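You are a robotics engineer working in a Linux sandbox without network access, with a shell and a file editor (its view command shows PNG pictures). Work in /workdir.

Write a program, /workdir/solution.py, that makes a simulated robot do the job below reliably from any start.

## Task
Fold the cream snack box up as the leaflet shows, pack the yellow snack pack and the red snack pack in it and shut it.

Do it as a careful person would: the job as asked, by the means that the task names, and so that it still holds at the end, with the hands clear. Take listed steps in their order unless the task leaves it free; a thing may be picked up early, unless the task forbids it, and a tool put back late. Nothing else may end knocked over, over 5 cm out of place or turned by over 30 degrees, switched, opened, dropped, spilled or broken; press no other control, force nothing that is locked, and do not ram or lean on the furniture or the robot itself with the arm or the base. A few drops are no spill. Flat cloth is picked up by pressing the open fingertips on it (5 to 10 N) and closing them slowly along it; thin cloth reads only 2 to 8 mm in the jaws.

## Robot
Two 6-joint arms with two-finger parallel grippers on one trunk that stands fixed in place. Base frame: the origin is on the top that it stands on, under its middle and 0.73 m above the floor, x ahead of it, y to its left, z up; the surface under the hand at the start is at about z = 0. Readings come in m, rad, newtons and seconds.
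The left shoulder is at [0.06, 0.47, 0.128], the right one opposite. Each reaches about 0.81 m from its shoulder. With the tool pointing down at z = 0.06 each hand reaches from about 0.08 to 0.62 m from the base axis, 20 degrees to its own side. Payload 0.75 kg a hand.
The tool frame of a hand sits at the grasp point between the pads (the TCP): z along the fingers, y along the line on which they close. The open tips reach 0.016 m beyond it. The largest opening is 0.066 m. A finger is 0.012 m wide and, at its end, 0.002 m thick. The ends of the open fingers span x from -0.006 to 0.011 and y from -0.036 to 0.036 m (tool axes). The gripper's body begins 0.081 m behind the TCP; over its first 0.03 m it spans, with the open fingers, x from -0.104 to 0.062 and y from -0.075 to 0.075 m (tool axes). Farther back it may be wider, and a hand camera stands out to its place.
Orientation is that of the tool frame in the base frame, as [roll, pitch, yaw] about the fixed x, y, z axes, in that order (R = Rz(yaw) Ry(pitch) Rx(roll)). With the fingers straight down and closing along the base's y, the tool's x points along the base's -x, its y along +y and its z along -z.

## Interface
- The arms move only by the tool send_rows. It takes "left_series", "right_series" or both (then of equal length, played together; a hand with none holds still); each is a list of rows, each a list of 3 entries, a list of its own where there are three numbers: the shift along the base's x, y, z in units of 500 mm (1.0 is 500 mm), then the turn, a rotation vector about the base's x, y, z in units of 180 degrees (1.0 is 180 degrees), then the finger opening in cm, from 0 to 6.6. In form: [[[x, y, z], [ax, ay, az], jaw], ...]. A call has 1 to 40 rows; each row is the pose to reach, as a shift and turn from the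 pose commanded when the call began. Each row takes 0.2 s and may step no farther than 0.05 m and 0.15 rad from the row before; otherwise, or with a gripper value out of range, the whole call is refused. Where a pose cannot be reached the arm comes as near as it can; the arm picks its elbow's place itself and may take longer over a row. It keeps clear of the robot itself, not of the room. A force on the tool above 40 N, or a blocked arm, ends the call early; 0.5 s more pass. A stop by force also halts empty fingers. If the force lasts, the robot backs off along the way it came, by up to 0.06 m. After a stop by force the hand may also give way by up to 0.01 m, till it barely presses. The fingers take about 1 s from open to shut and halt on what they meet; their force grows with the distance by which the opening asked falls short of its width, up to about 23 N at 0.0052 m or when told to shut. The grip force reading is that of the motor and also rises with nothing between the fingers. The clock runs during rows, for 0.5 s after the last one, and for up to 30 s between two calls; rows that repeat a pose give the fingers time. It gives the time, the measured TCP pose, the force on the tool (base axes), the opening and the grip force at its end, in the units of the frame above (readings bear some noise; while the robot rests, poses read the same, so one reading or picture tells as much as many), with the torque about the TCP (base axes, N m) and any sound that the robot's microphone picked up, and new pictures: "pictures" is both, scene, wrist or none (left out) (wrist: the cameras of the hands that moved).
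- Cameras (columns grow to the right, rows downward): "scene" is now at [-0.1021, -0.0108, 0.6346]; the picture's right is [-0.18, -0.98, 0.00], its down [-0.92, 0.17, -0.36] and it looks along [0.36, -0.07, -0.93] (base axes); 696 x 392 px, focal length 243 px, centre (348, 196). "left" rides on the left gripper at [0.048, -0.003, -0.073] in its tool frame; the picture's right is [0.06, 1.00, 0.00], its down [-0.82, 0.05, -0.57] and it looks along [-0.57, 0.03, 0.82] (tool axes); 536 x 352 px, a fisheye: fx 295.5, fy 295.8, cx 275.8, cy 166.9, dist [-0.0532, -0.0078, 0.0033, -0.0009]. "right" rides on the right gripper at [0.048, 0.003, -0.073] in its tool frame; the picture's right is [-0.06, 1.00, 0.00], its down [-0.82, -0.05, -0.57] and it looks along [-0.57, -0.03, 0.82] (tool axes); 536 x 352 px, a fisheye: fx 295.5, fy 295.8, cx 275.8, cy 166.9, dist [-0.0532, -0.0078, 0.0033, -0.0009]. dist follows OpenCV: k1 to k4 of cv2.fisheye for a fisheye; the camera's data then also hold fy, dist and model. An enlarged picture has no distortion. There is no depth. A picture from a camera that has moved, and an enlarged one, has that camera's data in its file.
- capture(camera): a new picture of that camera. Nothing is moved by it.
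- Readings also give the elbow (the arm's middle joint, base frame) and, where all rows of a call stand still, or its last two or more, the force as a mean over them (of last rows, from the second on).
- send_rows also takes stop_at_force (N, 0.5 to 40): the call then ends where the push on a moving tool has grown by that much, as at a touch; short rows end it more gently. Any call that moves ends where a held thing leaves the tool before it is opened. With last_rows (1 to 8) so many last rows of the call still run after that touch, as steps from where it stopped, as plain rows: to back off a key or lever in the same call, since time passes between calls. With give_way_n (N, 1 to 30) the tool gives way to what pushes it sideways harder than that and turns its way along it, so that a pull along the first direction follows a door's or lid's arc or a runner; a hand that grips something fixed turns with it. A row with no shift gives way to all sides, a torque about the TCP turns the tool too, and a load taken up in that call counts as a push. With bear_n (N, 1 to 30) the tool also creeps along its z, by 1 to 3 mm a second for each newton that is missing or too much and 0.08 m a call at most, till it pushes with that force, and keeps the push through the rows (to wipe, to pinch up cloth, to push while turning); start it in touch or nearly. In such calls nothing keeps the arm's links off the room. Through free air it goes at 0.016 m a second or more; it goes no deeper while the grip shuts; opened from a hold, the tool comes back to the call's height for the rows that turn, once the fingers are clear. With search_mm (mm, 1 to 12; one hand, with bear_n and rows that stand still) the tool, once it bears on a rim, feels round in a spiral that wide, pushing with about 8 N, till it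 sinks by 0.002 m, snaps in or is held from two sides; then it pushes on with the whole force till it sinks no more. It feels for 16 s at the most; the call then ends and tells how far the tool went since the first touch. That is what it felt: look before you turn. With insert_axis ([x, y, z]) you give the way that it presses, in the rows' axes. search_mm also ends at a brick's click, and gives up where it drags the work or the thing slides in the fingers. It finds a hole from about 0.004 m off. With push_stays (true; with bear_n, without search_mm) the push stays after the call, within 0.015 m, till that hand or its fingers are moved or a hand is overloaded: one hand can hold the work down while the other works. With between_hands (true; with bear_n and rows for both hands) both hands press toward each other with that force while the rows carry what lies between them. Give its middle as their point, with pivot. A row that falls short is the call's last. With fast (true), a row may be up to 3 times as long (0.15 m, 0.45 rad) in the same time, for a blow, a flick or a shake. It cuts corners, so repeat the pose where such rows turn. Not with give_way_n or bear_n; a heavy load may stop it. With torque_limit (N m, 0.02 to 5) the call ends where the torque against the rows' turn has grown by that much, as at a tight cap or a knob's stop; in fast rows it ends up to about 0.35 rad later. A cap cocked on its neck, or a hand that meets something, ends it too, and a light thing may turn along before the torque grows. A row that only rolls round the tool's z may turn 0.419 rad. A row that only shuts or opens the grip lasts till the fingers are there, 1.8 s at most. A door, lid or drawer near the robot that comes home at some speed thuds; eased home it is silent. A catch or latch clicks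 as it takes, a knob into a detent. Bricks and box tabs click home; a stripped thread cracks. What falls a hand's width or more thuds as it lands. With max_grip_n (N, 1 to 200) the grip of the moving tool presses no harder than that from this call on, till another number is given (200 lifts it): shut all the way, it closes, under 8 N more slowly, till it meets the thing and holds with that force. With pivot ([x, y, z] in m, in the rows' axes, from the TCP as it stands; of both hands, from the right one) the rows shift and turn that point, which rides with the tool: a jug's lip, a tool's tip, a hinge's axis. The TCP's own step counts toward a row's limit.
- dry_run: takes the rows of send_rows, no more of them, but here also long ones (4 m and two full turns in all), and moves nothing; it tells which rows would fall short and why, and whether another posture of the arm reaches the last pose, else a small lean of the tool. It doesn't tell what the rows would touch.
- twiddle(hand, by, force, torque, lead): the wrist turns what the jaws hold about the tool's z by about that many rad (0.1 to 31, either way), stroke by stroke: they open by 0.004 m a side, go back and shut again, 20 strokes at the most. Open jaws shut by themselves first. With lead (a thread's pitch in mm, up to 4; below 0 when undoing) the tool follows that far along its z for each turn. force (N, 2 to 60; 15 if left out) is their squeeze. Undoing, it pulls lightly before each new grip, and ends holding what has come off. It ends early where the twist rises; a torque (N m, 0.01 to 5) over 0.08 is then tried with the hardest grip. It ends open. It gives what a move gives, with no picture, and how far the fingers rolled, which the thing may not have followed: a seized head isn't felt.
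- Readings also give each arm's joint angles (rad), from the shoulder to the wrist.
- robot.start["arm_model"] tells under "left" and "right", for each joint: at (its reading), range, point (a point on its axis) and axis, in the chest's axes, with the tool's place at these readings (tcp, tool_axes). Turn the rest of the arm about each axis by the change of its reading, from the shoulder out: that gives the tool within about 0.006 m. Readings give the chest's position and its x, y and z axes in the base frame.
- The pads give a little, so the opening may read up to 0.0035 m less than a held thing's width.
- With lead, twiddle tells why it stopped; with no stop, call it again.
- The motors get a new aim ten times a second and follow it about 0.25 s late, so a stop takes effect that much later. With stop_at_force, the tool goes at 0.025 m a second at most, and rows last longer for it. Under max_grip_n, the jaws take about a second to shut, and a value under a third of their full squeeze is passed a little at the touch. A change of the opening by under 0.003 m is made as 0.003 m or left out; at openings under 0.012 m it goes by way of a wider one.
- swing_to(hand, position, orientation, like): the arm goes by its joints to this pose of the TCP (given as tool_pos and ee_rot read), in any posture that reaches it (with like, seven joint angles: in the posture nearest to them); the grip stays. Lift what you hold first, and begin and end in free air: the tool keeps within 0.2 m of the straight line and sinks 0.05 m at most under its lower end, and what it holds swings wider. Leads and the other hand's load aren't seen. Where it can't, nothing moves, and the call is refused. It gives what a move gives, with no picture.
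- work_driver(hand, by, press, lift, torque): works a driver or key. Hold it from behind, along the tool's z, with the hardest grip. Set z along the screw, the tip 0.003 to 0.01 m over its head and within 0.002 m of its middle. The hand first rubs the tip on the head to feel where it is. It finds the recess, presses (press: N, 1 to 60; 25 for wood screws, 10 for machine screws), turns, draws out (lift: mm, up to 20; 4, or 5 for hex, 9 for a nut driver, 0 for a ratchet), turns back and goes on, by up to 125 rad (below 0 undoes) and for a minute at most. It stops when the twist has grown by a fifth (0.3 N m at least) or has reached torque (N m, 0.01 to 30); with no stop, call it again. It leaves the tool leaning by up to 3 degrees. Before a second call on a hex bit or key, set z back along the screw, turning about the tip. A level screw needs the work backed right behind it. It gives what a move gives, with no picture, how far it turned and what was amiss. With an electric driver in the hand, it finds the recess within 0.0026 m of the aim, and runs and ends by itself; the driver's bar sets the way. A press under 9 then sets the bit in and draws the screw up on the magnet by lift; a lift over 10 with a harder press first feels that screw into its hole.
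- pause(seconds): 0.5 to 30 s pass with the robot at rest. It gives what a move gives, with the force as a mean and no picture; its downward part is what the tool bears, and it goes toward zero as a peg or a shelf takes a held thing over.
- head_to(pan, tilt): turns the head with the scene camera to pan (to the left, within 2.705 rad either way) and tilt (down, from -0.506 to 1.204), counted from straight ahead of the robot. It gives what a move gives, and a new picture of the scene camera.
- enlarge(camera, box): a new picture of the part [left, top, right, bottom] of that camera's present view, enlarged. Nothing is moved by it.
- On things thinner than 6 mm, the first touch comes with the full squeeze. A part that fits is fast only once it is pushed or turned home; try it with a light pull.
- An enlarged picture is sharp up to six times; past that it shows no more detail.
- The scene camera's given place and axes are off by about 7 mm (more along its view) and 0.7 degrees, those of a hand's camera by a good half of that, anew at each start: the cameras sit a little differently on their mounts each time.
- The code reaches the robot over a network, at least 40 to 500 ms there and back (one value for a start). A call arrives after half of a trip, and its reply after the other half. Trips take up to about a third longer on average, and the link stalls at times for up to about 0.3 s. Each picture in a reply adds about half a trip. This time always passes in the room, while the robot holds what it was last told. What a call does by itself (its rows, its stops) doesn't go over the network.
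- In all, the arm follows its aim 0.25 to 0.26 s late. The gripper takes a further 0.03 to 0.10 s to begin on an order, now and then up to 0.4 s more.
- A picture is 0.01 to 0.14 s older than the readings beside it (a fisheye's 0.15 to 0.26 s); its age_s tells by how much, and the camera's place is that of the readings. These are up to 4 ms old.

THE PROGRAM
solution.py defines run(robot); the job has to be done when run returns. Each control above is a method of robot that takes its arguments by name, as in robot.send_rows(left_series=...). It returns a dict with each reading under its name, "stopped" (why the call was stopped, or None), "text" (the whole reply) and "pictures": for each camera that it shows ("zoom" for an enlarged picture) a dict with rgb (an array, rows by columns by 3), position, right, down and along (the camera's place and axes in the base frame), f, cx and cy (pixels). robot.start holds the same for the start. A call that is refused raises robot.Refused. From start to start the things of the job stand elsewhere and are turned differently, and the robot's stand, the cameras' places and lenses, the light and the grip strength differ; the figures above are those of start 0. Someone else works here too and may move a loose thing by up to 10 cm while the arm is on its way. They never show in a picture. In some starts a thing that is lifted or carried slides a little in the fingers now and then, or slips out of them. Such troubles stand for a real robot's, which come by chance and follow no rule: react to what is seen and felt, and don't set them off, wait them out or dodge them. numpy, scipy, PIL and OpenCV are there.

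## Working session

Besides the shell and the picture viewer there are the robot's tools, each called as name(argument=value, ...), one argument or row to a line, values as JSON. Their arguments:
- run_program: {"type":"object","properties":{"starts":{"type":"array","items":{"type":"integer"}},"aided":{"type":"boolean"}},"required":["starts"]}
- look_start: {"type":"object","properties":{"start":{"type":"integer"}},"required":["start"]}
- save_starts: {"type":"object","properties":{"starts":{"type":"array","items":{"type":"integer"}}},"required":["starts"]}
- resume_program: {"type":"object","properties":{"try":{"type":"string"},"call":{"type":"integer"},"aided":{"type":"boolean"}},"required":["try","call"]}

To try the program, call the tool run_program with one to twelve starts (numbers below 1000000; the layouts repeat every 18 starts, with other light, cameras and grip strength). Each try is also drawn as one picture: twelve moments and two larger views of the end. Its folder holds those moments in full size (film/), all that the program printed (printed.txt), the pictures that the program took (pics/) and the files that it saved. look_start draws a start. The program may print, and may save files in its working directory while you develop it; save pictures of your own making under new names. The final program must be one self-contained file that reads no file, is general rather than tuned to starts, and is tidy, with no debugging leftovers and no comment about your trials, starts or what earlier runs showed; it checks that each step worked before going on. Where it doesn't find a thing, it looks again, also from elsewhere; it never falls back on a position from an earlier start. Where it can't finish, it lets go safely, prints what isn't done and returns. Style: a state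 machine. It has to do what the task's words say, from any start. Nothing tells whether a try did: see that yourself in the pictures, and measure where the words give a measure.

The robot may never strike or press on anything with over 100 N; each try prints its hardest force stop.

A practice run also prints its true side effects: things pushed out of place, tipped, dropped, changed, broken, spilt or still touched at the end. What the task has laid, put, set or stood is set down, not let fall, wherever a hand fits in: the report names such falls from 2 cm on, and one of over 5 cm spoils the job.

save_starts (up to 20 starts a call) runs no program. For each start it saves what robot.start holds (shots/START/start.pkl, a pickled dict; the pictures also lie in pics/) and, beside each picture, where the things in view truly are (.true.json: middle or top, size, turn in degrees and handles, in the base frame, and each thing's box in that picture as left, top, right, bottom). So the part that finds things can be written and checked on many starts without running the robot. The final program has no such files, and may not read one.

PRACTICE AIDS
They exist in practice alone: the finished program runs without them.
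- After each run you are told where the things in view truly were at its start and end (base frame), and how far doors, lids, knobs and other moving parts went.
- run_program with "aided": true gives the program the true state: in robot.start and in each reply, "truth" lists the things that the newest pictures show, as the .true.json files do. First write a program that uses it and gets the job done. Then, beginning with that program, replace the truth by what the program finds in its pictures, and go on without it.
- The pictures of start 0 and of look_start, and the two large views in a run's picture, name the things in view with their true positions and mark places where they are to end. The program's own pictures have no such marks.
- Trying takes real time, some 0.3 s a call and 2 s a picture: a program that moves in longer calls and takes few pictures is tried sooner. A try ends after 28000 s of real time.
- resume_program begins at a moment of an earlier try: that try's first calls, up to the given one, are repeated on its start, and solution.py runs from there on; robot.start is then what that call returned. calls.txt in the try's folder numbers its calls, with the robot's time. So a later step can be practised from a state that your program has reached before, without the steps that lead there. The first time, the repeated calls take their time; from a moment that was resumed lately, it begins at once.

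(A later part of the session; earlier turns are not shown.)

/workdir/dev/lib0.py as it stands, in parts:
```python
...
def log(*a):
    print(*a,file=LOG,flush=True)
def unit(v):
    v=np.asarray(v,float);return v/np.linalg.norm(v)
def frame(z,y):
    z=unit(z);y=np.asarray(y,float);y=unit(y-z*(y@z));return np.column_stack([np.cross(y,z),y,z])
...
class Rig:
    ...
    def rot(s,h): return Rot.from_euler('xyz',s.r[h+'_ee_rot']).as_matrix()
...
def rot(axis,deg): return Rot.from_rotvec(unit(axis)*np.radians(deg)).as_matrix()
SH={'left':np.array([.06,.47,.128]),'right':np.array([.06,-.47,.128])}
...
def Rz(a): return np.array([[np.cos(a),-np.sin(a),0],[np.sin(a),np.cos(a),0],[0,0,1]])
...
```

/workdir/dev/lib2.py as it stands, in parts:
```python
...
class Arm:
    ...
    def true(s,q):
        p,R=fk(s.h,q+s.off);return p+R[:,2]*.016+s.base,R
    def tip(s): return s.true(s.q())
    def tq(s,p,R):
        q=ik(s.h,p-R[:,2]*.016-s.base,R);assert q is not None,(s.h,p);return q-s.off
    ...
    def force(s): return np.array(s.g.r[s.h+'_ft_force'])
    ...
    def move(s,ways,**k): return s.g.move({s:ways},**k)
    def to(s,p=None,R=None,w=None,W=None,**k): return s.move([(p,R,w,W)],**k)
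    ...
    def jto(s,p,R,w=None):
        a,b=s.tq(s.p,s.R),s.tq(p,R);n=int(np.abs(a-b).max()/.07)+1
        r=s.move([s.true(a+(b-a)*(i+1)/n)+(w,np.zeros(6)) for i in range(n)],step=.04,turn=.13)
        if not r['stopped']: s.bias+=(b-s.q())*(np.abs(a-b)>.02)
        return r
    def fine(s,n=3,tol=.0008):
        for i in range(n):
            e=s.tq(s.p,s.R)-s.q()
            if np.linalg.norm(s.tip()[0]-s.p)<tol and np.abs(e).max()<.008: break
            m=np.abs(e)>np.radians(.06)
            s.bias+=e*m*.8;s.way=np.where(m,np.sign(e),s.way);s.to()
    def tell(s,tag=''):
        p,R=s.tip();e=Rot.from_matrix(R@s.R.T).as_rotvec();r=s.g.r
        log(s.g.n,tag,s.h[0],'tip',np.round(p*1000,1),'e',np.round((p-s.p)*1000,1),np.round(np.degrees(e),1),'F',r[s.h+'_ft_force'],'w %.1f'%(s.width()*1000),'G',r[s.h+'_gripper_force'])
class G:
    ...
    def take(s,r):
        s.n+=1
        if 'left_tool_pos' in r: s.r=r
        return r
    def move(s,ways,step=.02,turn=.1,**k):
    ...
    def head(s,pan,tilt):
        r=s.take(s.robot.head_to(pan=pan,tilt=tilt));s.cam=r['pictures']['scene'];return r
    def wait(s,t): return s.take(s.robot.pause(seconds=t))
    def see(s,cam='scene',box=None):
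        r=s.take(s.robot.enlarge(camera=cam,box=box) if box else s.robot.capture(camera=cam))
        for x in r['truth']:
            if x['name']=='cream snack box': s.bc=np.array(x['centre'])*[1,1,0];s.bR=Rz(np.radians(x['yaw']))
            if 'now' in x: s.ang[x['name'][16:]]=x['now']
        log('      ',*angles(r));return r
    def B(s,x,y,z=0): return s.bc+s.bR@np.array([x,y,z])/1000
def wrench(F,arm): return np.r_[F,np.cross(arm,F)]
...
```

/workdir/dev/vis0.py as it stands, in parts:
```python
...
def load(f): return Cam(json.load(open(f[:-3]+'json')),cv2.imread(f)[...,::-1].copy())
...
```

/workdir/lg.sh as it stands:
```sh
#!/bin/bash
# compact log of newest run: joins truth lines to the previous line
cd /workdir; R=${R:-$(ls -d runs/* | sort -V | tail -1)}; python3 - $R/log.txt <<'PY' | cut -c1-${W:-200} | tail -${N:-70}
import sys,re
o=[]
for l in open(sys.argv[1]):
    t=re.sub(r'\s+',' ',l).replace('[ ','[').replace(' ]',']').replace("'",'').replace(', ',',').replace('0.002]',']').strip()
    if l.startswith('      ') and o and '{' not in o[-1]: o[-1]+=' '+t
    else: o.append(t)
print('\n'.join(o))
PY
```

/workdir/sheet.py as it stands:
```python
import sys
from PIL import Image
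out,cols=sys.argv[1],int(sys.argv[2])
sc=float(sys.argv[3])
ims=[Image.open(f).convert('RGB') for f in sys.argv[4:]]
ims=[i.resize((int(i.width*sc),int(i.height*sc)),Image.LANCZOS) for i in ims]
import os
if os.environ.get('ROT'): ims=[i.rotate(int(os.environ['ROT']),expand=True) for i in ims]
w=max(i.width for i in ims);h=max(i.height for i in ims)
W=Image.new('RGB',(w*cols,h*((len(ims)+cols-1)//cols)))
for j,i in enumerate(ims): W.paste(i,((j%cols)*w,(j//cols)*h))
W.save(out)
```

View /workdir/pics/leaf.png

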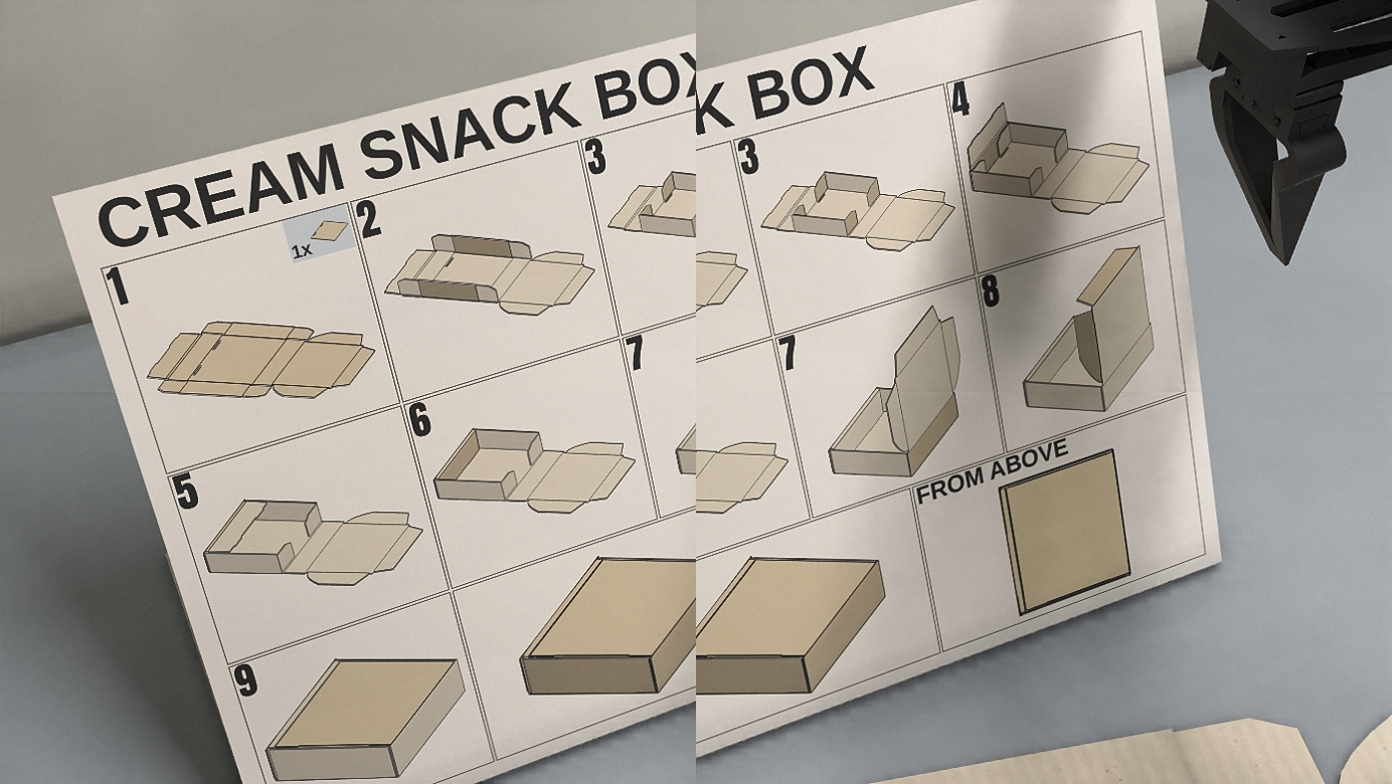

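```bash
cd /workdir; cat shots/6/pics/000_scene.true.json | python3 -c "
import json,sys
for x in json.load(sys.stdin)['things']: print(x)
"; cat runs/026_start6/printed.txt | tail -30; ls runs/026_start6; tail -5 runs/026_start6/calls.txt
```

```text
{'name': 'cream snack box', 'centre': [0.135, -0.14, 0.002], 'size': [0.188, 0.173, 0.003], 'yaw': -180.0, 'tilt': 0, 'foot_top_z': [0.0, 0.003], 'box': [378, 149, 465, 236]}
{'name': 'yellow snack pack', 'centre': [0.164, 0.227, 0.02], 'size': [0.054, 0.122, 0.022], 'yaw': -94.0, 'tilt': 0, 'foot_top_z': [0.009, 0.031], 'box': [223, 140, 262, 199]}
{'name': 'cream snack box inside', 'top': [0.135, -0.142, 0.003], 'size': [0.161, 0.136], 'yaw': -180.0}
{'name': 'red snack pack', 'centre': [0.16, 0.133, 0.02], 'size': [0.054, 0.122, 0.022], 'yaw': -90.0, 'tilt': 0, 'foot_top_z': [0.009, 0.031], 'box': [272, 144, 304, 202]}
{'name': 'box leaflet', 'centre': [0.461, -0.215, 0.133], 'size': [0.42, 0.193, 0.265], 'yaw': -86.0, 'tilt': 0, 'foot_top_z': [0.0, 0.265], 'box': [356, 0, 576, 101]}
{'name': 'cream snack box left side', 'centre': [0.255, -0.139, 0.002], 'moves': 'turns', 'axis': [0.0, -1.0, 0.0], 'pivot': [0.229, -0.14, 0.002], 'now': 0.0, 'shut_open': [90.0, 0.0], 'box': [378, 129, 455, 151]}
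{'name': 'cream snack box left back ear', 'centre': [0.255, -0.251, 0.002], 'handles': [[0.245, -0.273, 0.002]], 'moves': 'turns', 'axis': [-1.0, 0.0, 0.0], 'pivot': [0.256, -0.223, 0.002], 'now': 0.0, 'shut_open': [90.0, 0.0], 'box': [453, 132, 482, 151]}
{'name': 'cream snack box left front ear', 'centre': [0.254, -0.027, 0.002], 'handles': [[0.244, -0.004, 0.002]], 'moves': 'turns', 'axis': [1.0, 0.0, 0.0], 'pivot': [0.255, -0.056, 0.002], 'now': -0.0, 'shut_open': [90.0, 0.0], 'box': [352, 129, 379, 148]}
{'name': 'small board', 'centre': [0.162, 0.18, 0.005], 'size': [0.19, 0.17, 0.009], 'yaw': -92.0, 'tilt': 0, 'foot_top_z': [0.0, 0.009], 'box': [214, 134, 316, 215]}
{'name': 'cream snack box back wall', 'centre': [0.135, -0.252, 0.002], 'moves': 'turns', 'axis': [-1.0, 0.0, 0.0], 'pivot': [0.135, -0.226, 0.002], 'now': -0.0, 'shut_open': [90.0, 0.0], 'box': [457, 151, 491, 237]}
{'name': 'cream snack box front wall', 'centre': [0.135, -0.028, 0.002], 'moves': 'turns', 'axis': [1.0, 0.0, 0.0], 'pivot': [0.135, -0.053, 0.002], 'now': -0.0, 'shut_open': [90.0, 0.0], 'box': [353, 148, 378, 234]}
{'name': 'cream snack box inner wall', 'centre': [0.134, 0.03, 0.002], 'handles': [[0.134, 0.047, 0.002]], 'moves': 'turns', 'axis': [1.0, 0.0, 0.0], 'pivot': [0.135, 0.005, 0.002], 'now': -0.0, 'shut_open': [90.0, 0.0], 'box': [324, 149, 351, 230]}
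{'name': 'cream snack box left lid wing', 'centre': [0.245, -0.362, 0.002], 'handles': [[0.26, -0.374, 0.002]], 'moves': 'turns', 'axis': [0.0, -1.0, 0.0], 'pivot': [0.225, -0.359, 0.002], 'now': 0.0, 'shut_open': [90.0, 0.0], 'box': [483, 137, 552, 156]}
{'name': 'cream snack box wall top', 'centre': [0.135, 0.001, 0.002], 'moves': 'turns', 'axis': [1.0, 0.0, 0.0], 'pivot': [0.135, -0.002, 0.002], 'now': -0.0, 'shut_open': [90.0, 0.0], 'box': [349, 149, 354, 223]}
{'name': 'cream snack box lid', 'centre': [0.136, -0.359, 0.002], 'moves': 'turns', 'axis': [-1.0, 0.0, 0.0], 'pivot': [0.135, -0.277, 0.002], 'now': 0.0, 'shut_open': [90.0, 0.0], 'box': [480, 154, 560, 236]}
{'name': 'cream snack box right side', 'centre': [0.015, -0.14, 0.002], 'moves': 'turns', 'axis': [0.0, 1.0, 0.0], 'pivot': [0.041, -0.14, 0.002], 'now': 0.0, 'shut_open': [90.0, 0.0], 'box': [379, 233, 466, 262]}
calls.txt
film
film.png
log.txt
pics
printed.txt
solution.py
118 377.5 s capture
119 408.1 s pause
120 408.1 s capture
121 438.7 s pause
122 438.7 s capture
```

```bash
cd /workdir; ls runs/026_start6/film; python3 -c "
from PIL import Image
import glob
for f in sorted(glob.glob('runs/026_start6/film/*')): print(f,Image.open(f).size)
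print(Image.open('runs/026_start6/film.png').size)"; cat dev/t6.py; cat dev/e4.py
```

```text
00_80s.png
01_92s.png
02_110s.png
03_120s.png
04_161s.png
05_200s.png
06_219s.png
07_234s.png
08_281s.png
09_347s.png
10_408s.png
11_439s.png
runs/026_start6/film/00_80s.png (640, 400)
runs/026_start6/film/01_92s.png (640, 400)
runs/026_start6/film/02_110s.png (640, 400)
runs/026_start6/film/03_120s.png (640, 400)
runs/026_start6/film/04_161s.png (640, 400)
runs/026_start6/film/05_200s.png (640, 400)
runs/026_start6/film/06_219s.png (640, 400)
runs/026_start6/film/07_234s.png (640, 400)
runs/026_start6/film/08_281s.png (640, 400)
runs/026_start6/film/09_347s.png (640, 400)
runs/026_start6/film/10_408s.png (640, 400)
runs/026_start6/film/11_439s.png (640, 400)
(1280, 1000)
src=open('t3.py').read().split('np.set_printoptions(precision=2)')[0];exec(src)
np.set_printoptions(precision=2)
def fk2(h,q,l):
    q=np.array(q)*SG[h]
    A=Rz(q[0])@Ry(q[1]);e=SH[h]+A@(np.array([.05955,0,.3])+l[:3]);B=A@Ry(q[2]);w=e+B@(np.array([0,0,.3])+l[3:6])
    R=B@Rz(q[3])@Ry(q[4])@Rz(q[5]);return w+R@[0,0,.2],R
for st in (6,24):
  F=pickle.load(open(f'fit{st}.pkl','rb'))
  for h in SH:
    D=[d for d in F if d['h']==h and d['q']>.88]
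    for d in D:
        p=np.array(d['r'][h+'_tool_pos']);R=Rot.from_euler('xyz',d['r'][h+'_ee_rot']).as_matrix()
        d['qq']=ik(h,p,R);d['g']=grav(h,d['qq']);d['cp']=R.T@(d['p0']-p);d['cR']=R.T@d['R0']
    def res(x,mode,raw=False):
        o=[]
        for d in D:
            q=d['qq']+x[:6]
            if mode in(2,5): q=q+x[18:24]*d['g']
            if mode in(4,5): q=q+x[30:36]*(d['qq']-[1,0,1.5,0,1.2,0])
            p,R=fk2(h,q,x[24:30]*(mode in(3,5)))
            cp=p+R@(d['cp']+x[6:9]);cR=R@Rot.from_rotvec(x[9:12]).as_matrix()@d['cR']
            Q=Rot.from_rotvec(x[15:18]*(mode>0)).as_matrix();cp=SH[h]+Q@(cp-SH[h])+x[12:15];cR=Q@cR
            e=np.r_[cp-d['p'],Rot.from_matrix(cR@d['R'].T).as_rotvec()]
            o.append(np.r_[e[:3]*1e3,np.degrees(e[3:])] if raw else np.r_[e[:3]/.0005,e[3:]/.003])
        return np.array(o) if raw else np.r_[np.concatenate(o),x/np.r_[[.05]*6,[.004]*3,[.01]*3,[.01]*3,[.02]*3,[.02]*6,[.005]*6,[.03]*6]]
    for mode in (0,1,2,3,4):
        x=least_squares(res,np.zeros(36),args=(mode,)).x
        print(st,h,mode,'rms',np.sqrt((res(x,mode,True)**2).mean(0)),'off',np.degrees(x[:6]),'cam',x[6:9]*1e3,'base',x[12:15]*1e3,np.degrees(x[15:18]) if mode else '',[0,0,np.degrees(x[18:24]),x[24:30]*1e3,x[30:36]*100,0][mode])
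def run(robot):
    g=Rig(robot)
    g.head(0,1.2)
    rng=np.random.default_rng(1)
    data=[]
    for h,o in (('right','left'),('left','right')):
        sg=1 if h=='left' else -1
        g.swing(o,[.2,-sg*.25,.25],frame([0,0,-1],[0,1,0]));g.go(o,[.3,-sg*.45,.3]);g.swing(h,[.2,sg*.15,.16],frame([0,0,-1],[0,1,0]))
        n=0
        while n<28:
            p=np.array([rng.uniform(.08,.26),rng.uniform(-.28,-.02) if h=='right' else rng.uniform(-.2,.0),rng.uniform(.06,.13)])
            d=p-SH[h];az=np.arctan2(d[1],d[0])+rng.uniform(-1.7,1.7)
            a=rng.uniform(0,2*np.pi)
            R=rot([np.cos(a),np.sin(a),0],rng.uniform(0,45))@Rz(az)@frame([0,0,-1],[0,1,0])
            q=ik(h,p,R)
            if q is None or q[2]<.5 or q[2]>2.6 or abs(q[3])>1.6 or not .3<q[4]<2.0 or abs(q[5])>2.4: continue
            pts=p+np.array([[0,.075,-.09],[0,-.075,-.09],[-.104,0,-.12],[0,0,-.2],[.06,0,-.07]])@R.T
            if pts[:,0].max()>.34 or np.hypot(pts[:,0],pts[:,1]).min()<.12 or pts[:,2].min()<.06: continue
            cam=p+R@[.048,0,-.073];v=R@[-.57,0,.82]
            if v[2]>-.55: continue
            hit=cam-v*cam[2]/v[2]
            if abs(hit[0]-.135)>.12 or not -.35<hit[1]<.03: continue
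            q=ik(h,p*[1,1,0]+[0,0,.16],R)
            if q is None or q[2]<.4 or q[4]>2.1 or abs(q[5])>2.6: continue
            n+=1
            up=g.cmd[h][0]*[1,1,0]+[0,0,.16]
            g.path({h:[(up,None,.066),*g.jways(h,up,g.cmd[h][1],p*[1,1,0]+[0,0,.16],R),(p+rng.uniform(-.008,.008,3),None,None),(p,None,None),(p,None,None),(p,None,None)]},step=.045,turn=.14)
            g.show(h)
            r=g.take(robot.capture(camera=h))
            data.append(dict(h=h,r=g.r,pic=r['pictures'][h],cmd=g.cmd[h],keys=list(r)))
        g.go(h,g.cmd[h][0]*[1,1,0]+[0,0,.16])
    pickle.dump(data,open('data.pkl','wb'))
```

View /workdir/runs/026_start6/film.png

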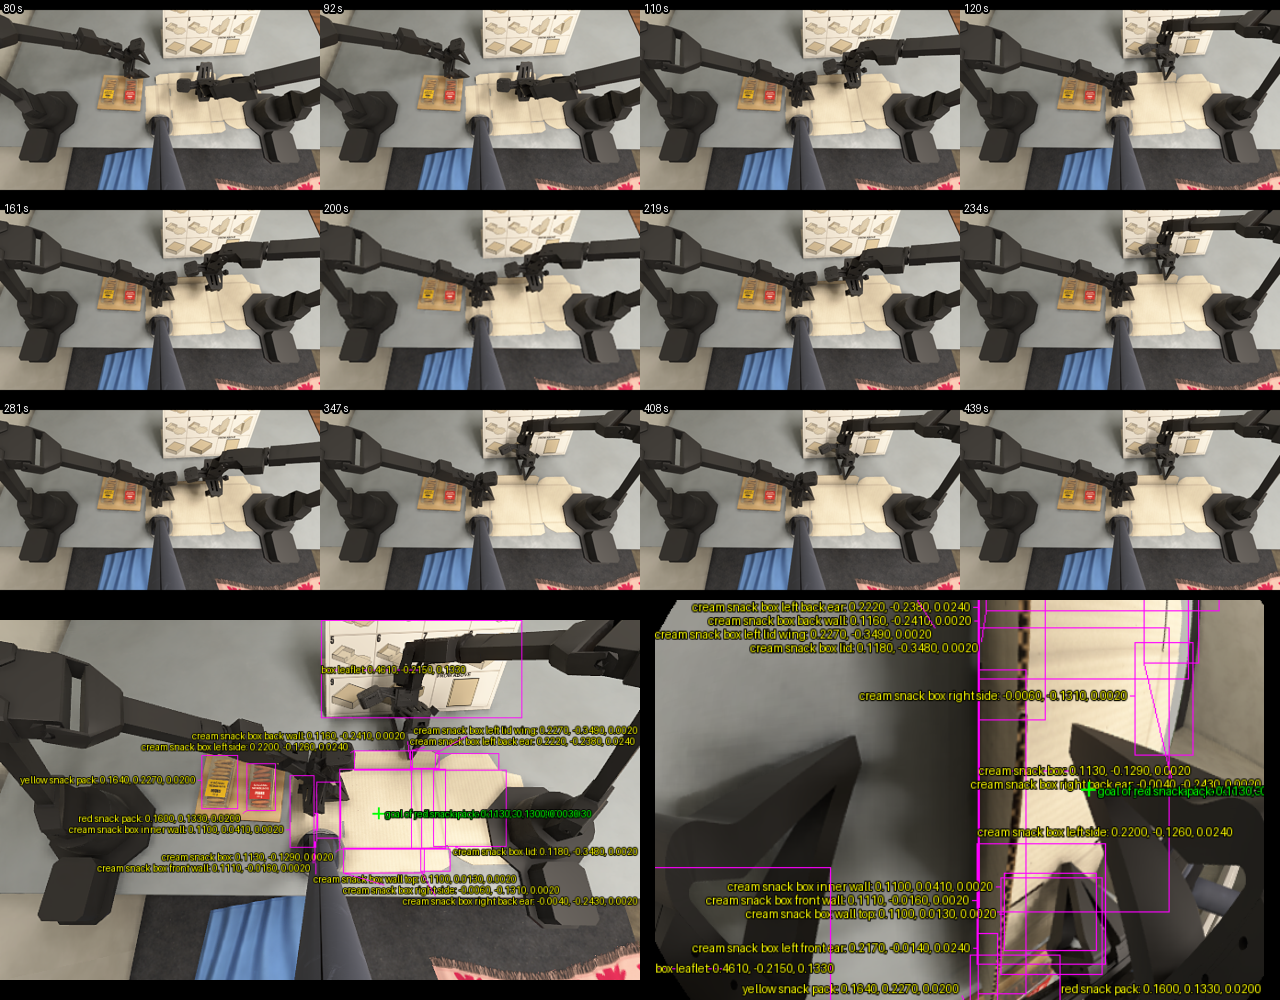

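```bash
cd /workdir; cat > dev/e15.py <<'E'
def run(robot):
    g=G(robot);a=g.right;b=g.left
    g.head(0,1.2);g.see()
    def cap(h): return g.take(robot.capture(camera=h))
    a.jto(np.array([.3,-.5,.3]),frame([.3,0,-1],[0,1,0]))
    for p,z in (((.25,.12,.12),(-1,-.6,.35)),((.3,-.05,.22),(-.3,-1,.2)),((.42,.14,.15),(.1,-1,.35))):
        R=frame(z,np.cross(Z,z));R=R if R[2,0]>0 else R@Rz(np.pi)
        try:
            r=g.take(robot.swing_to(hand='left',position=list(p),orientation=Rot.from_matrix(R).as_euler('xyz').tolist()));log(r['text'][:300]);cap('left')
        except robot.Refused as e: log('ref',e)
    R0=frame([0,0,-1],[0,1,0])
    out=[]
    for h,o in(('left','right'),('right','left')):
      sg=1 if h=='left' else -1
      g.take(robot.swing_to(hand=o,position=[.3,-sg*.55,.3],orientation=Rot.from_matrix(R0).as_euler('xyz').tolist()))
      for yaw in (0,45,90):
        for z in (.02,.2):
          R=Rz(np.radians(-sg*yaw))@R0
          for d in ((1,0),(.7,.7),(0,1)):
            d=np.array([d[0],d[1]*sg,0]);p=d*.2+Z*z
            if z<.1 and d[1]: p=p+Z*.03
            try:
                g.take(robot.swing_to(hand=h,position=list(p+Z*.06),orientation=Rot.from_matrix(R).as_euler('xyz').tolist()))
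                rows=[[((-d*i*.005-Z*.06*min(1,i/3))/.5).tolist(),[0,0,0],6.6] for i in range(1,40)]
                r=robot.dry_run(**{h+'_series':rows});log(h,yaw,p,d,r['text'][:330].replace('\n',' '))
            except robot.Refused as e: log('ref',h,yaw,p,e)
      break
E
cat dev/lib0.py dev/lib2.py dev/e15.py > solution.py
```

```text
(no output)
```

run_program(
  starts=[6],
  aided=true,
)

```text
start 6: the program ran to its end; ended at 36 s after 43 calls; force stops 0; side effects: none; picture: runs/027_start6/film.png
truly, at the start (base frame, m): cream snack box middle [0.135, -0.14, 0.002], turned -180.0 degrees; yellow snack pack middle [0.164, 0.227, 0.02], turned -94.0 degrees; cream snack box inside top [0.135, -0.142, 0.003], turned -180.0 degrees; red snack pack middle [0.16, 0.133, 0.02], turned -90.0 degrees; box leaflet middle [0.461, -0.215, 0.133], turned -86.0 degrees; cream snack box left side middle [0.255, -0.139, 0.002], turned to 0.0 degrees (shut 90.0, open 0.0); cream snack box left back ear middle [0.255, -0.251, 0.002], turned to 0.0 degrees (shut 90.0, open 0.0); cream snack box left front ear middle [0.254, -0.027, 0.002], turned to -0.0 degrees (shut 90.0, open 0.0); small board middle [0.162, 0.18, 0.005], turned -92.0 degrees; cream snack box back wall middle [0.135, -0.252, 0.002], turned to -0.0 degrees (shut 90.0, open 0.0); cream snack box front wall middle [0.135, -0.028, 0.002], turned to -0.0 degrees (shut 90.0, open 0.0); cream snack box inner wall middle [0.134, 0.03, 0.002], turned to -0.0 degrees (shut 90.0, open 0.0); cream snack box left lid wing middle [0.245, -0.362, 0.002], turned to 0.0 degrees (shut 90.0, open 0.0); cream snack box wall top middle [0.135, 0.001, 0.002], turned to -0.0 degrees (shut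 90.0, open 0.0); cream snack box lid middle [0.136, -0.359, 0.002], turned to 0.0 degrees (shut 90.0, open 0.0); cream snack box right side middle [0.015, -0.14, 0.002], turned to 0.0 degrees (shut 90.0, open 0.0)
truly, at the end (base frame, m): cream snack box middle [0.135, -0.14, 0.002], turned -180.0 degrees; yellow snack pack middle [0.164, 0.227, 0.02], turned -94.0 degrees; cream snack box inside top [0.135, -0.142, 0.003], turned -180.0 degrees; red snack pack middle [0.16, 0.133, 0.02], turned -90.0 degrees; small board middle [0.162, 0.18, 0.005], turned -92.0 degrees; cream snack box inner wall middle [0.134, 0.03, 0.002], turned to -0.0 degrees (shut 90.0, open 0.0); cream snack box right front ear middle [0.015, -0.028, 0.002], turned to -0.0 degrees (shut 90.0, open 0.0); cream snack box wall top middle [0.135, 0.001, 0.002], turned to -0.0 degrees (shut 90.0, open 0.0); cream snack box lid flap middle [0.136, -0.462, 0.002], turned to 0.0 degrees (shut 90.0, open 0.0); cream snack box left lid wing middle [0.245, -0.362, 0.002], turned to 0.0 degrees (shut 90.0, open 0.0); cream snack box front wall middle [0.135, -0.028, 0.002], turned to -0.0 degrees (shut 90.0, open 0.0); cream snack box lid middle [0.136, -0.359, 0.002], turned to 0.0 degrees (shut 90.0, open 0.0); cream snack box left front ear middle [0.254, -0.027, 0.002], turned to -0.0 degrees (shut 90.0, open 0.0); cream snack box right side middle [0.015, -0.14, 0.002], turned to 0.0 degrees (shut 90.0, open 0.0); cream snack box left back ear middle [0.255, -0.251, 0.002], turned to 0.0 degrees (shut 90.0, open 0.0); box leaflet middle [0.461, -0.215, 0.133], turned -86.0 degrees
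truly, parts that move: cream snack box left side turns from 90 (shut) to 0 (open) degrees: 0 at the start, 0 to 0 on the way, 0 at the end; cream snack box left back ear turns from 90 (shut) to 0 (open) degrees: 0 at the start, 0 to 0 on the way, 0 at the end; cream snack box left front ear turns from 90 (shut) to 0 (open) degrees: -0 at the start, -0 to -0 on the way, -0 at the end; cream snack box back wall turns from 90 (shut) to 0 (open) degrees: -0 at the start, -0 to -0 on the way, -0 at the end; cream snack box front wall turns from 90 (shut) to 0 (open) degrees: -0 at the start, -0 to -0 on the way, -0 at the end; cream snack box inner wall turns from 90 (shut) to 0 (open) degrees: -0 at the start, -0 to -0 on the way, -0 at the end; cream snack box left lid wing turns from 90 (shut) to 0 (open) degrees: 0 at the start, 0 to 0 on the way, 0 at the end; cream snack box wall top turns from 90 (shut) to 0 (open) degrees: -0 at the start, -0 to -0 on the way, -0 at the end
```

```bash
cd /workdir; cut -c1-420 runs/027_start6/log.txt | tail -30; ls runs/027_start6/pics | grep png; python3 sheet.py pics/a.png 2 1.2 runs/027_start6/pics/*left.png
```

```text
       {} [([0.135, -0.14, 0.002], -180.0, 0)]
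ref it found no way there; nothing moved
ref it found no way there; nothing moved
ref it found no way there; nothing moved
left 0 [0.2  0.   0.02] [1 0 0] left hand would fall short: row 24, 25, 26, 27, 28, 29, 30, 31, 32, 33, 34, 35, 36, 37, 38, 39 (row 24: the arm would meet the robot's body; short by 0.006 m and 0.0 rad; no clear posture reaches the last pose from here)
left 0 [0.14 0.14 0.05] [0.7 0.7 0. ] left hand would fall short: row 24, 25, 26, 27, 28, 29, 30, 31, 32, 33, 34, 35, 36, 37, 38, 39 (row 24: the arm would meet the robot's body; short by 0.006 m and 0.0 rad; no clear posture reaches the last pose from here)
left 0 [0.   0.2  0.05] [0 1 0] left hand would fall short: row 22, 23, 24, 25, 26, 27, 28, 29, 30, 31, 32, 33, 34, 35, 36, 37, 38, 39 (row 22: the arm would meet the robot's body; short by 0.005 m and 0.0 rad; no clear posture reaches the last pose from here)
left 0 [0.2 0.  0.2] [1 0 0] left hand would fall short: row 37, 38, 39 (row 37: the arm would meet the robot's body; short by 0.005 m and 0.0 rad; no clear posture reaches the last pose from here; it does with the tool turned by [-0.192, 0.192, 0.0] rad about the base axes)
left 0 [0.14 0.14 0.2 ] [0.7 0.7 0. ] left hand would fall short: row 36, 37, 38, 39 (row 36: the arm would meet the robot's body; short by 0.005 m and 0.0 rad; no clear posture reaches the last pose from here; it does with the tool turned by [-0.192, 0.192, 0.0] rad about the base axes)
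left 0 [0.  0.2 0.2] [0 1 0] left hand would fall short: row 33, 34, 35, 36, 37, 38, 39 (row 33: the arm would meet the robot's body; short by 0.004 m and 0.0 rad; no clear posture reaches the last pose from here; it does with the tool turned by [-0.192, 0.192, 0.0] rad about the base axes)
left 45 [0.2  0.   0.02] [1 0 0] left hand would fall short: row 22, 23, 24, 25, 26, 27, 28, 29, 30, 31, 32, 33, 34, 35, 36, 37, 38, 39 (row 22: the arm would meet the robot's body; short by 0.007 m and 0.0 rad; no clear posture reaches the last pose from here)
left 45 [0.14 0.14 0.05] [0.7 0.7 0. ] left hand would fall short: row 22, 23, 24, 25, 26, 27, 28, 29, 30, 31, 32, 33, 34, 35, 36, 37, 38, 39 (row 22: the arm would meet the robot's body; short by 0.005 m and 0.0 rad; no clear posture reaches the last pose from here)
left 45 [0.   0.2  0.05] [0 1 0] left hand would fall short: row 25, 26, 27, 28, 29, 30, 31, 32, 33, 34, 35, 36, 37, 38, 39 (row 25: the arm would meet the robot's body; short by 0.007 m and 0.0 rad; no clear posture reaches the last pose from here)
left 45 [0.2 0.  0.2] [1 0 0] left hand would fall short: row 38, 39 (row 38: the arm would meet the robot's body; short by 0.007 m and 0.0 rad; no clear posture reaches the last pose from here)
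left 45 [0.14 0.14 0.2 ] [0.7 0.7 0. ] left hand would fall short: row 33, 34, 35, 36, 37, 38, 39 (row 33: the arm would meet the robot's body; short by 0.007 m and 0.0 rad; no clear posture reaches the last pose from here)
left 45 [0.  0.2 0.2] [0 1 0] left hand would fall short: row 26, 27, 28, 29, 30, 31, 32, 33, 34, 35, 36, 37, 38, 39 (row 26: the arm would meet the robot's body; short by 0.005 m and 0.0 rad; no clear posture reaches the last pose from here)
left 90 [0.2  0.   0.02] [1 0 0] left hand would fall short: row 20, 21, 22, 23, 24, 25, 26, 27, 28, 29, 30, 31, 32, 33, 34, 35, 36, 37, 38, 39 (row 20: the arm would meet the robot's body; short by 0.007 m and 0.0 rad; no clear posture reaches the last pose from here)
left 90 [0.14 0.14 0.05] [0.7 0.7 0. ] left hand would fall short: row 25, 26, 27, 28, 29, 30, 31, 32, 33, 34, 35, 36, 37, 38, 39 (row 25: the arm would meet the robot's body; short by 0.007 m and 0.0 rad; no clear posture reaches the last pose from here)
left 90 [0.   0.2  0.05] [0 1 0] left hand would fall short: row 15, 16, 17, 18, 19, 20, 21, 22, 23, 24, 25, 26, 27, 28, 29, 30, 31, 32, 33, 34, 35, 36, 37, 38, 39 (row 15: the arm would meet the robot's body; short by 0.008 m and 0.0 rad; no clear posture reaches the last pose from here)
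left 90 [0.2 0.  0.2] [1 0 0] left hand would fall short: row 34, 35, 36, 37, 38, 39 (row 34: the arm would meet the robot's body; short by 0.004 m and 0.0 rad; no clear posture reaches the last pose from here)
left 90 [0.14 0.14 0.2 ] [0.7 0.7 0. ] left hand would fall short: row 32, 33, 34, 35, 36, 37, 38, 39 (row 32: the arm would meet the robot's body; short by 0.003 m and 0.0 rad; no clear posture reaches the last pose from here)
left 90 [0.  0.2 0.2] [0 1 0] left hand would fall short: row 32, 33, 34, 35, 36, 37, 38, 39 (row 32: the arm would meet the robot's body; short by 0.007 m and 0.0 rad; no clear posture reaches the last pose from here)
000_left.png
000_right.png
000_scene.png
001_scene.png
002_scene.png
```

View /workdir/pics/a.png

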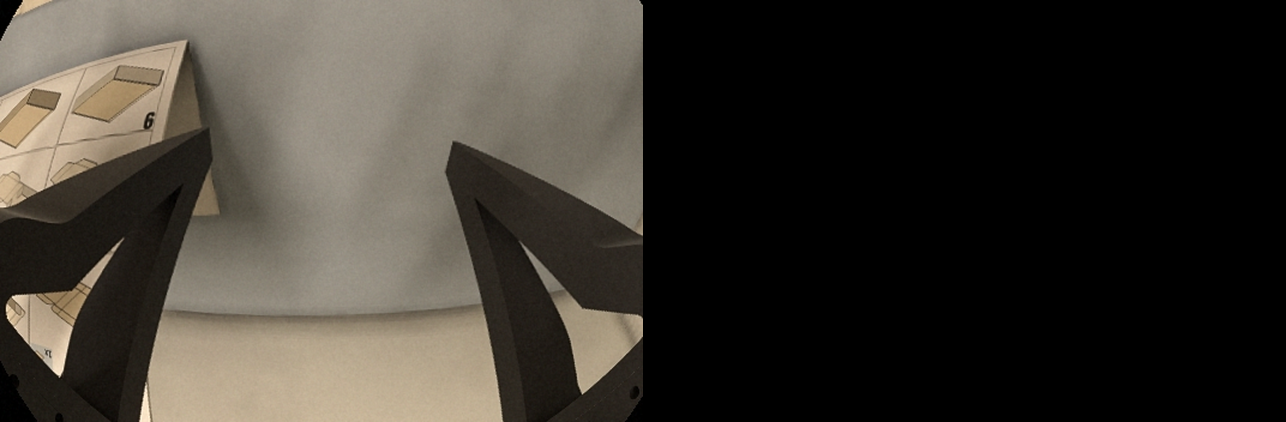

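```bash
cd /workdir; cat > dev/e15.py <<'E'
def run(robot):
    g=G(robot);a=g.right;b=g.left
    g.head(0,1.2);g.see()
    a.jto(np.array([.3,-.5,.33]),frame([.3,0,-1],[0,1,0]))
    for p,z in (((.14,.16,.1),(-.5,-.8,-1)),((.2,-.08,.06),(-.2,-.8,-.8)),((.4,.1,.06),(.1,-1,-1))):
        R=frame(z,np.cross(Z,z));R=R if R[2,0]<0 else R@Rz(np.pi)
        R=max((R,R@Rz(np.pi)),key=lambda R:R[:,0]@(SH['left']-p))
        b.jto(np.array(p)+Z*.1,R);b.to(np.array(p));b.tell();g.wait(.5);g.see('left')
E
cat dev/lib0.py dev/lib2.py dev/e15.py > solution.py
```

```text
(no output)
```

run_program(
  starts=[6],
  aided=true,
)

```text
start 6: the program ran to its end; ended at 26 s after 15 calls; force stops 0; side effects: none; picture: runs/028_start6/film.png
truly, at the start (base frame, m): cream snack box middle [0.135, -0.14, 0.002], turned -180.0 degrees; yellow snack pack middle [0.164, 0.227, 0.02], turned -94.0 degrees; cream snack box inside top [0.135, -0.142, 0.003], turned -180.0 degrees; red snack pack middle [0.16, 0.133, 0.02], turned -90.0 degrees; box leaflet middle [0.461, -0.215, 0.133], turned -86.0 degrees; cream snack box left side middle [0.255, -0.139, 0.002], turned to 0.0 degrees (shut 90.0, open 0.0); cream snack box left back ear middle [0.255, -0.251, 0.002], turned to 0.0 degrees (shut 90.0, open 0.0); cream snack box left front ear middle [0.254, -0.027, 0.002], turned to -0.0 degrees (shut 90.0, open 0.0); small board middle [0.162, 0.18, 0.005], turned -92.0 degrees; cream snack box back wall middle [0.135, -0.252, 0.002], turned to -0.0 degrees (shut 90.0, open 0.0); cream snack box front wall middle [0.135, -0.028, 0.002], turned to -0.0 degrees (shut 90.0, open 0.0); cream snack box inner wall middle [0.134, 0.03, 0.002], turned to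 -0.0 degrees (shut 90.0, open 0.0); cream snack box left lid wing middle [0.245, -0.362, 0.002], turned to 0.0 degrees (shut 90.0, open 0.0); cream snack box wall top middle [0.135, 0.001, 0.002], turned to -0.0 degrees (shut 90.0, open 0.0); cream snack box lid middle [0.136, -0.359, 0.002], turned to 0.0 degrees (shut 90.0, open 0.0); cream snack box right side middle [0.015, -0.14, 0.002], turned to 0.0 degrees (shut 90.0, open 0.0)
truly, at the end (base frame, m): cream snack box middle [0.135, -0.14, 0.002], turned -180.0 degrees; yellow snack pack middle [0.164, 0.227, 0.02], turned -94.0 degrees; cream snack box inside top [0.135, -0.142, 0.003], turned -180.0 degrees; red snack pack middle [0.16, 0.133, 0.02], turned -90.0 degrees; cream snack box left front ear middle [0.254, -0.027, 0.002], turned to -0.0 degrees (shut 90.0, open 0.0); small board middle [0.162, 0.18, 0.005], turned -92.0 degrees; cream snack box inner wall middle [0.134, 0.03, 0.002], turned to -0.0 degrees (shut 90.0, open 0.0); cream snack box wall top middle [0.135, 0.001, 0.002], turned to -0.0 degrees (shut 90.0, open 0.0); cream snack box left side middle [0.255, -0.139, 0.002], turned to 0.0 degrees (shut 90.0, open 0.0); cream snack box front wall middle [0.135, -0.028, 0.002], turned to -0.0 degrees (shut 90.0, open 0.0); box leaflet middle [0.461, -0.215, 0.133], turned -86.0 degrees; cream snack box left lid wing middle [0.245, -0.362, 0.002], turned to 0.0 degrees (shut 90.0, open 0.0); cream snack box lid flap middle [0.136, -0.462, 0.002], turned to 0.0 degrees (shut 90.0, open 0.0); cream snack box left back ear middle [0.255, -0.251, 0.002], turned to 0.0 degrees (shut 90.0, open 0.0); cream snack box lid middle [0.136, -0.359, 0.002], turned to 0.0 degrees (shut 90.0, open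 0.0); cream snack box right front ear middle [0.015, -0.028, 0.002], turned to -0.0 degrees (shut 90.0, open 0.0)
truly, parts that move: cream snack box left side turns from 90 (shut) to 0 (open) degrees: 0 at the start, 0 to 0 on the way, 0 at the end; cream snack box left back ear turns from 90 (shut) to 0 (open) degrees: 0 at the start, 0 to 0 on the way, 0 at the end; cream snack box left front ear turns from 90 (shut) to 0 (open) degrees: -0 at the start, -0 to -0 on the way, -0 at the end; cream snack box back wall turns from 90 (shut) to 0 (open) degrees: -0 at the start, -0 to -0 on the way, -0 at the end; cream snack box front wall turns from 90 (shut) to 0 (open) degrees: -0 at the start, -0 to -0 on the way, -0 at the end; cream snack box inner wall turns from 90 (shut) to 0 (open) degrees: -0 at the start, -0 to -0 on the way, -0 at the end; cream snack box left lid wing turns from 90 (shut) to 0 (open) degrees: 0 at the start, 0 to 0 on the way, 0 at the end; cream snack box wall top turns from 90 (shut) to 0 (open) degrees: -0 at the start, -0 to -0 on the way, -0 at the end
```

```bash
cd /workdir; ./lg.sh; python3 sheet.py pics/a.png 2 1.2 runs/028_start6/pics/00[1-9]*left.png runs/028_start6/pics/001_scene.png
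```

```text
{} [([0.135,-0.14,],-180.0,0)]
5 l tip [139.7 167.4 99.2] e [-0.3 7.4 -0.8] [1. 0. 0.3] F [0.1,-0.4,0.9] w 66.0 G 0.1 {} [([0.135,-0.14,],-180.0,0)]
9 l tip [196.4 -79. 61.5] e [-3.6 1. 1.5] [0.1 -0. -0.3] F [0.9,-0.1,1.6] w 66.0 G 0.2 {} [([0.135,-0.14,],-180.0,0)]
13 l tip [400.7 103.6 64.3] e [0.7 3.6 4.3] [0.2 -0.8 0.4] F [1.0,-0.5,1.4] w 66.0 G 0.0 {} [([0.135,-0.14,],-180.0,0)]
```

View /workdir/pics/a.png

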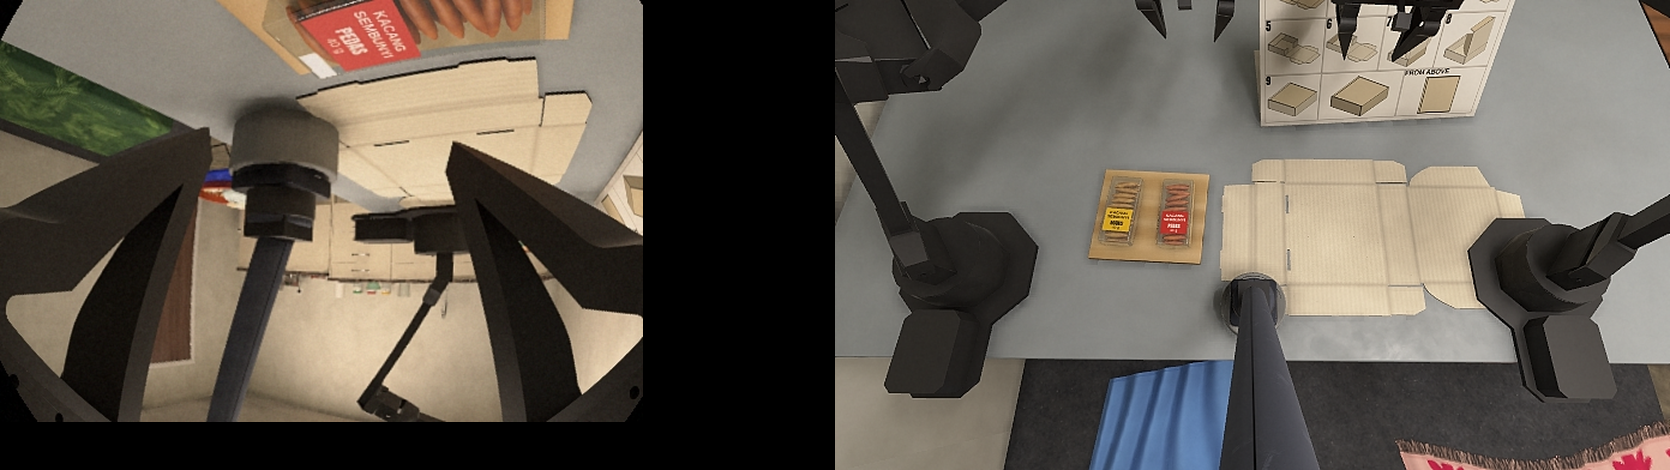

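```bash
cd /workdir
cat >> dev/lib2.py <<'E'
def tool(a,p,y,lean=(0,0,0)):
    """lean: horizontal vector, tan of the tilt of the hand's body; y: jaw axis (sign is free)"""
    z=-unit(Z+np.array(lean))
    return max((frame(z,v) for v in (np.array(y),-np.array(y))),key=lambda R:R[:,0]@(SH[a.h]-p))
def rolled(a,p,n,along,roll):
    """jaw axis along n; body tilted by `along` deg to own shoulder along the crease, then rolled inward by `roll`"""
    e=np.cross(n,Z);s=np.sign(e@(SH[a.h]-p))
    return rot(e,roll)@tool(a,p,n,e*s*np.tan(np.radians(along)))
def corner(R,w,n):
    """offset from the mid-tip point to the lowest inner corner of the finger on side n"""
    return R[:,1]*np.sign(R[:,1]@n)*(w-.0015)/2-R[:,0]*.005*np.clip(R[2,0]*5,-1,1)
def both(g,ways):
    q={a:(a.tq(a.p,a.R),a.tq(p,R)) for a,(p,R,w) in ways.items()}
    n=int(max(np.abs(x-y).max() for x,y in q.values())/.07)+1
    r=g.move({a:[a.true(x+(y-x)*(i+1)/n)+(ways[a][2],np.zeros(6)) for i in range(n)] for a,(x,y) in q.items()},step=1,turn=1)
    if not r['stopped']:
        for a,(x,y) in q.items(): a.bias+=(y-a.q())*(np.abs(x-y)>.02)
def sync(g,ways,**k): return g.move(ways,step=1,turn=1,**k)
E
cat > dev/e16.py <<'E'
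def drag(g,c,yaw,pl,pr):
    a,b=g.right,g.left
    P={b:g.B(*pl,3),a:g.B(*pr,3)};R={b:tool(b,P[b],[1,0,0],[0,.6,0]),a:tool(a,P[a],[1,0,0],[0,-.2,0])}
    both(g,{h:(P[h]+Z*.08,R[h],0) for h in P})
    g.move({h:[(P[h]+Z*.01,)] for h in P});a.fine(1);b.fine(1)
    g.move({h:[(P[h]+Z*.002,None,None,-Z*10)] for h in P});a.tell('press');b.tell('press')
    dy=np.radians(yaw)-np.arctan2(g.bR[1,0],g.bR[0,0]);dy=(dy+np.pi)%(2*np.pi)-np.pi;c=np.r_[c,0]
    sync(g,{h:[(g.bc+(c-g.bc)*t+Rz(dy*t)@(P[h]-g.bc)+Z*.002,) for t in np.linspace(0,1,12)[1:]] for h in P});a.tell('drag');b.tell('drag')
    g.move({h:[(h.tip()[0],None,None,np.zeros(3)),(h.tip()[0]+Z*.07,)] for h in P});g.see()
def run(robot):
    g=G(robot);a=g.right;b=g.left
    g.head(0,1.2);g.see()
    drag(g,(.19,-.14),180,(-30,-140),(0,70))
    L=.051;w=.04;H={};R={};N={}
    for h,s,al in((b,-1,40),(a,1,15)):
        N[h]=g.bR@[s,0,0];H[h]=g.B(94*s,10,0);R[h]=rolled(h,H[h],N[h],al,13)
    def way(h,x,z,F,P):
        c=corner(R[h],w,N[h]);return H[h]+N[h]*x+Z*z-c,R[h],w,wrench(-Z*F-N[h]*P,c)
    both(g,{h:way(h,L+.008,.07,0,0)[:3] for h in H})
    g.move({h:[way(h,L+.008,.006,0,0)] for h in H});a.fine(2);b.fine(2)
    def tell(t):
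        for h in H:
            p,Q=h.tip();c=p+corner(Q,w,N[h])-H[h];log(g.n,t,h.h[0],'x %.1f z %.1f'%(c@N[h]*1e3,c[2]*1e3),h.force())
        g.see()
    sync(g,{h:[way(h,L+.008,z,F,0) for z,F in((.003,0),(0,4))] for h in H});tell('down')
    sync(g,{h:[way(h,L+x,0,4,P) for x,P in((.005,3),(.002,5),(0,8),(0,12),(0,14))] for h in H});tell('push')
    for als in((2,4,6,8),(12,16,20),(25,30,35),(40,45,50,55)):
        sync(g,{h:[way(h,L*np.cos(np.radians(t)),L*np.sin(np.radians(t)),2,12) for t in als] for h in H});tell(als[-1])
    g.move({h:[way(h,L+.006,.035,0,0),way(h,L+.006,.1,0,0)] for h in H});tell('free')
E
cat dev/lib0.py dev/lib2.py dev/e16.py > solution.py
```

```text
(no output)
```

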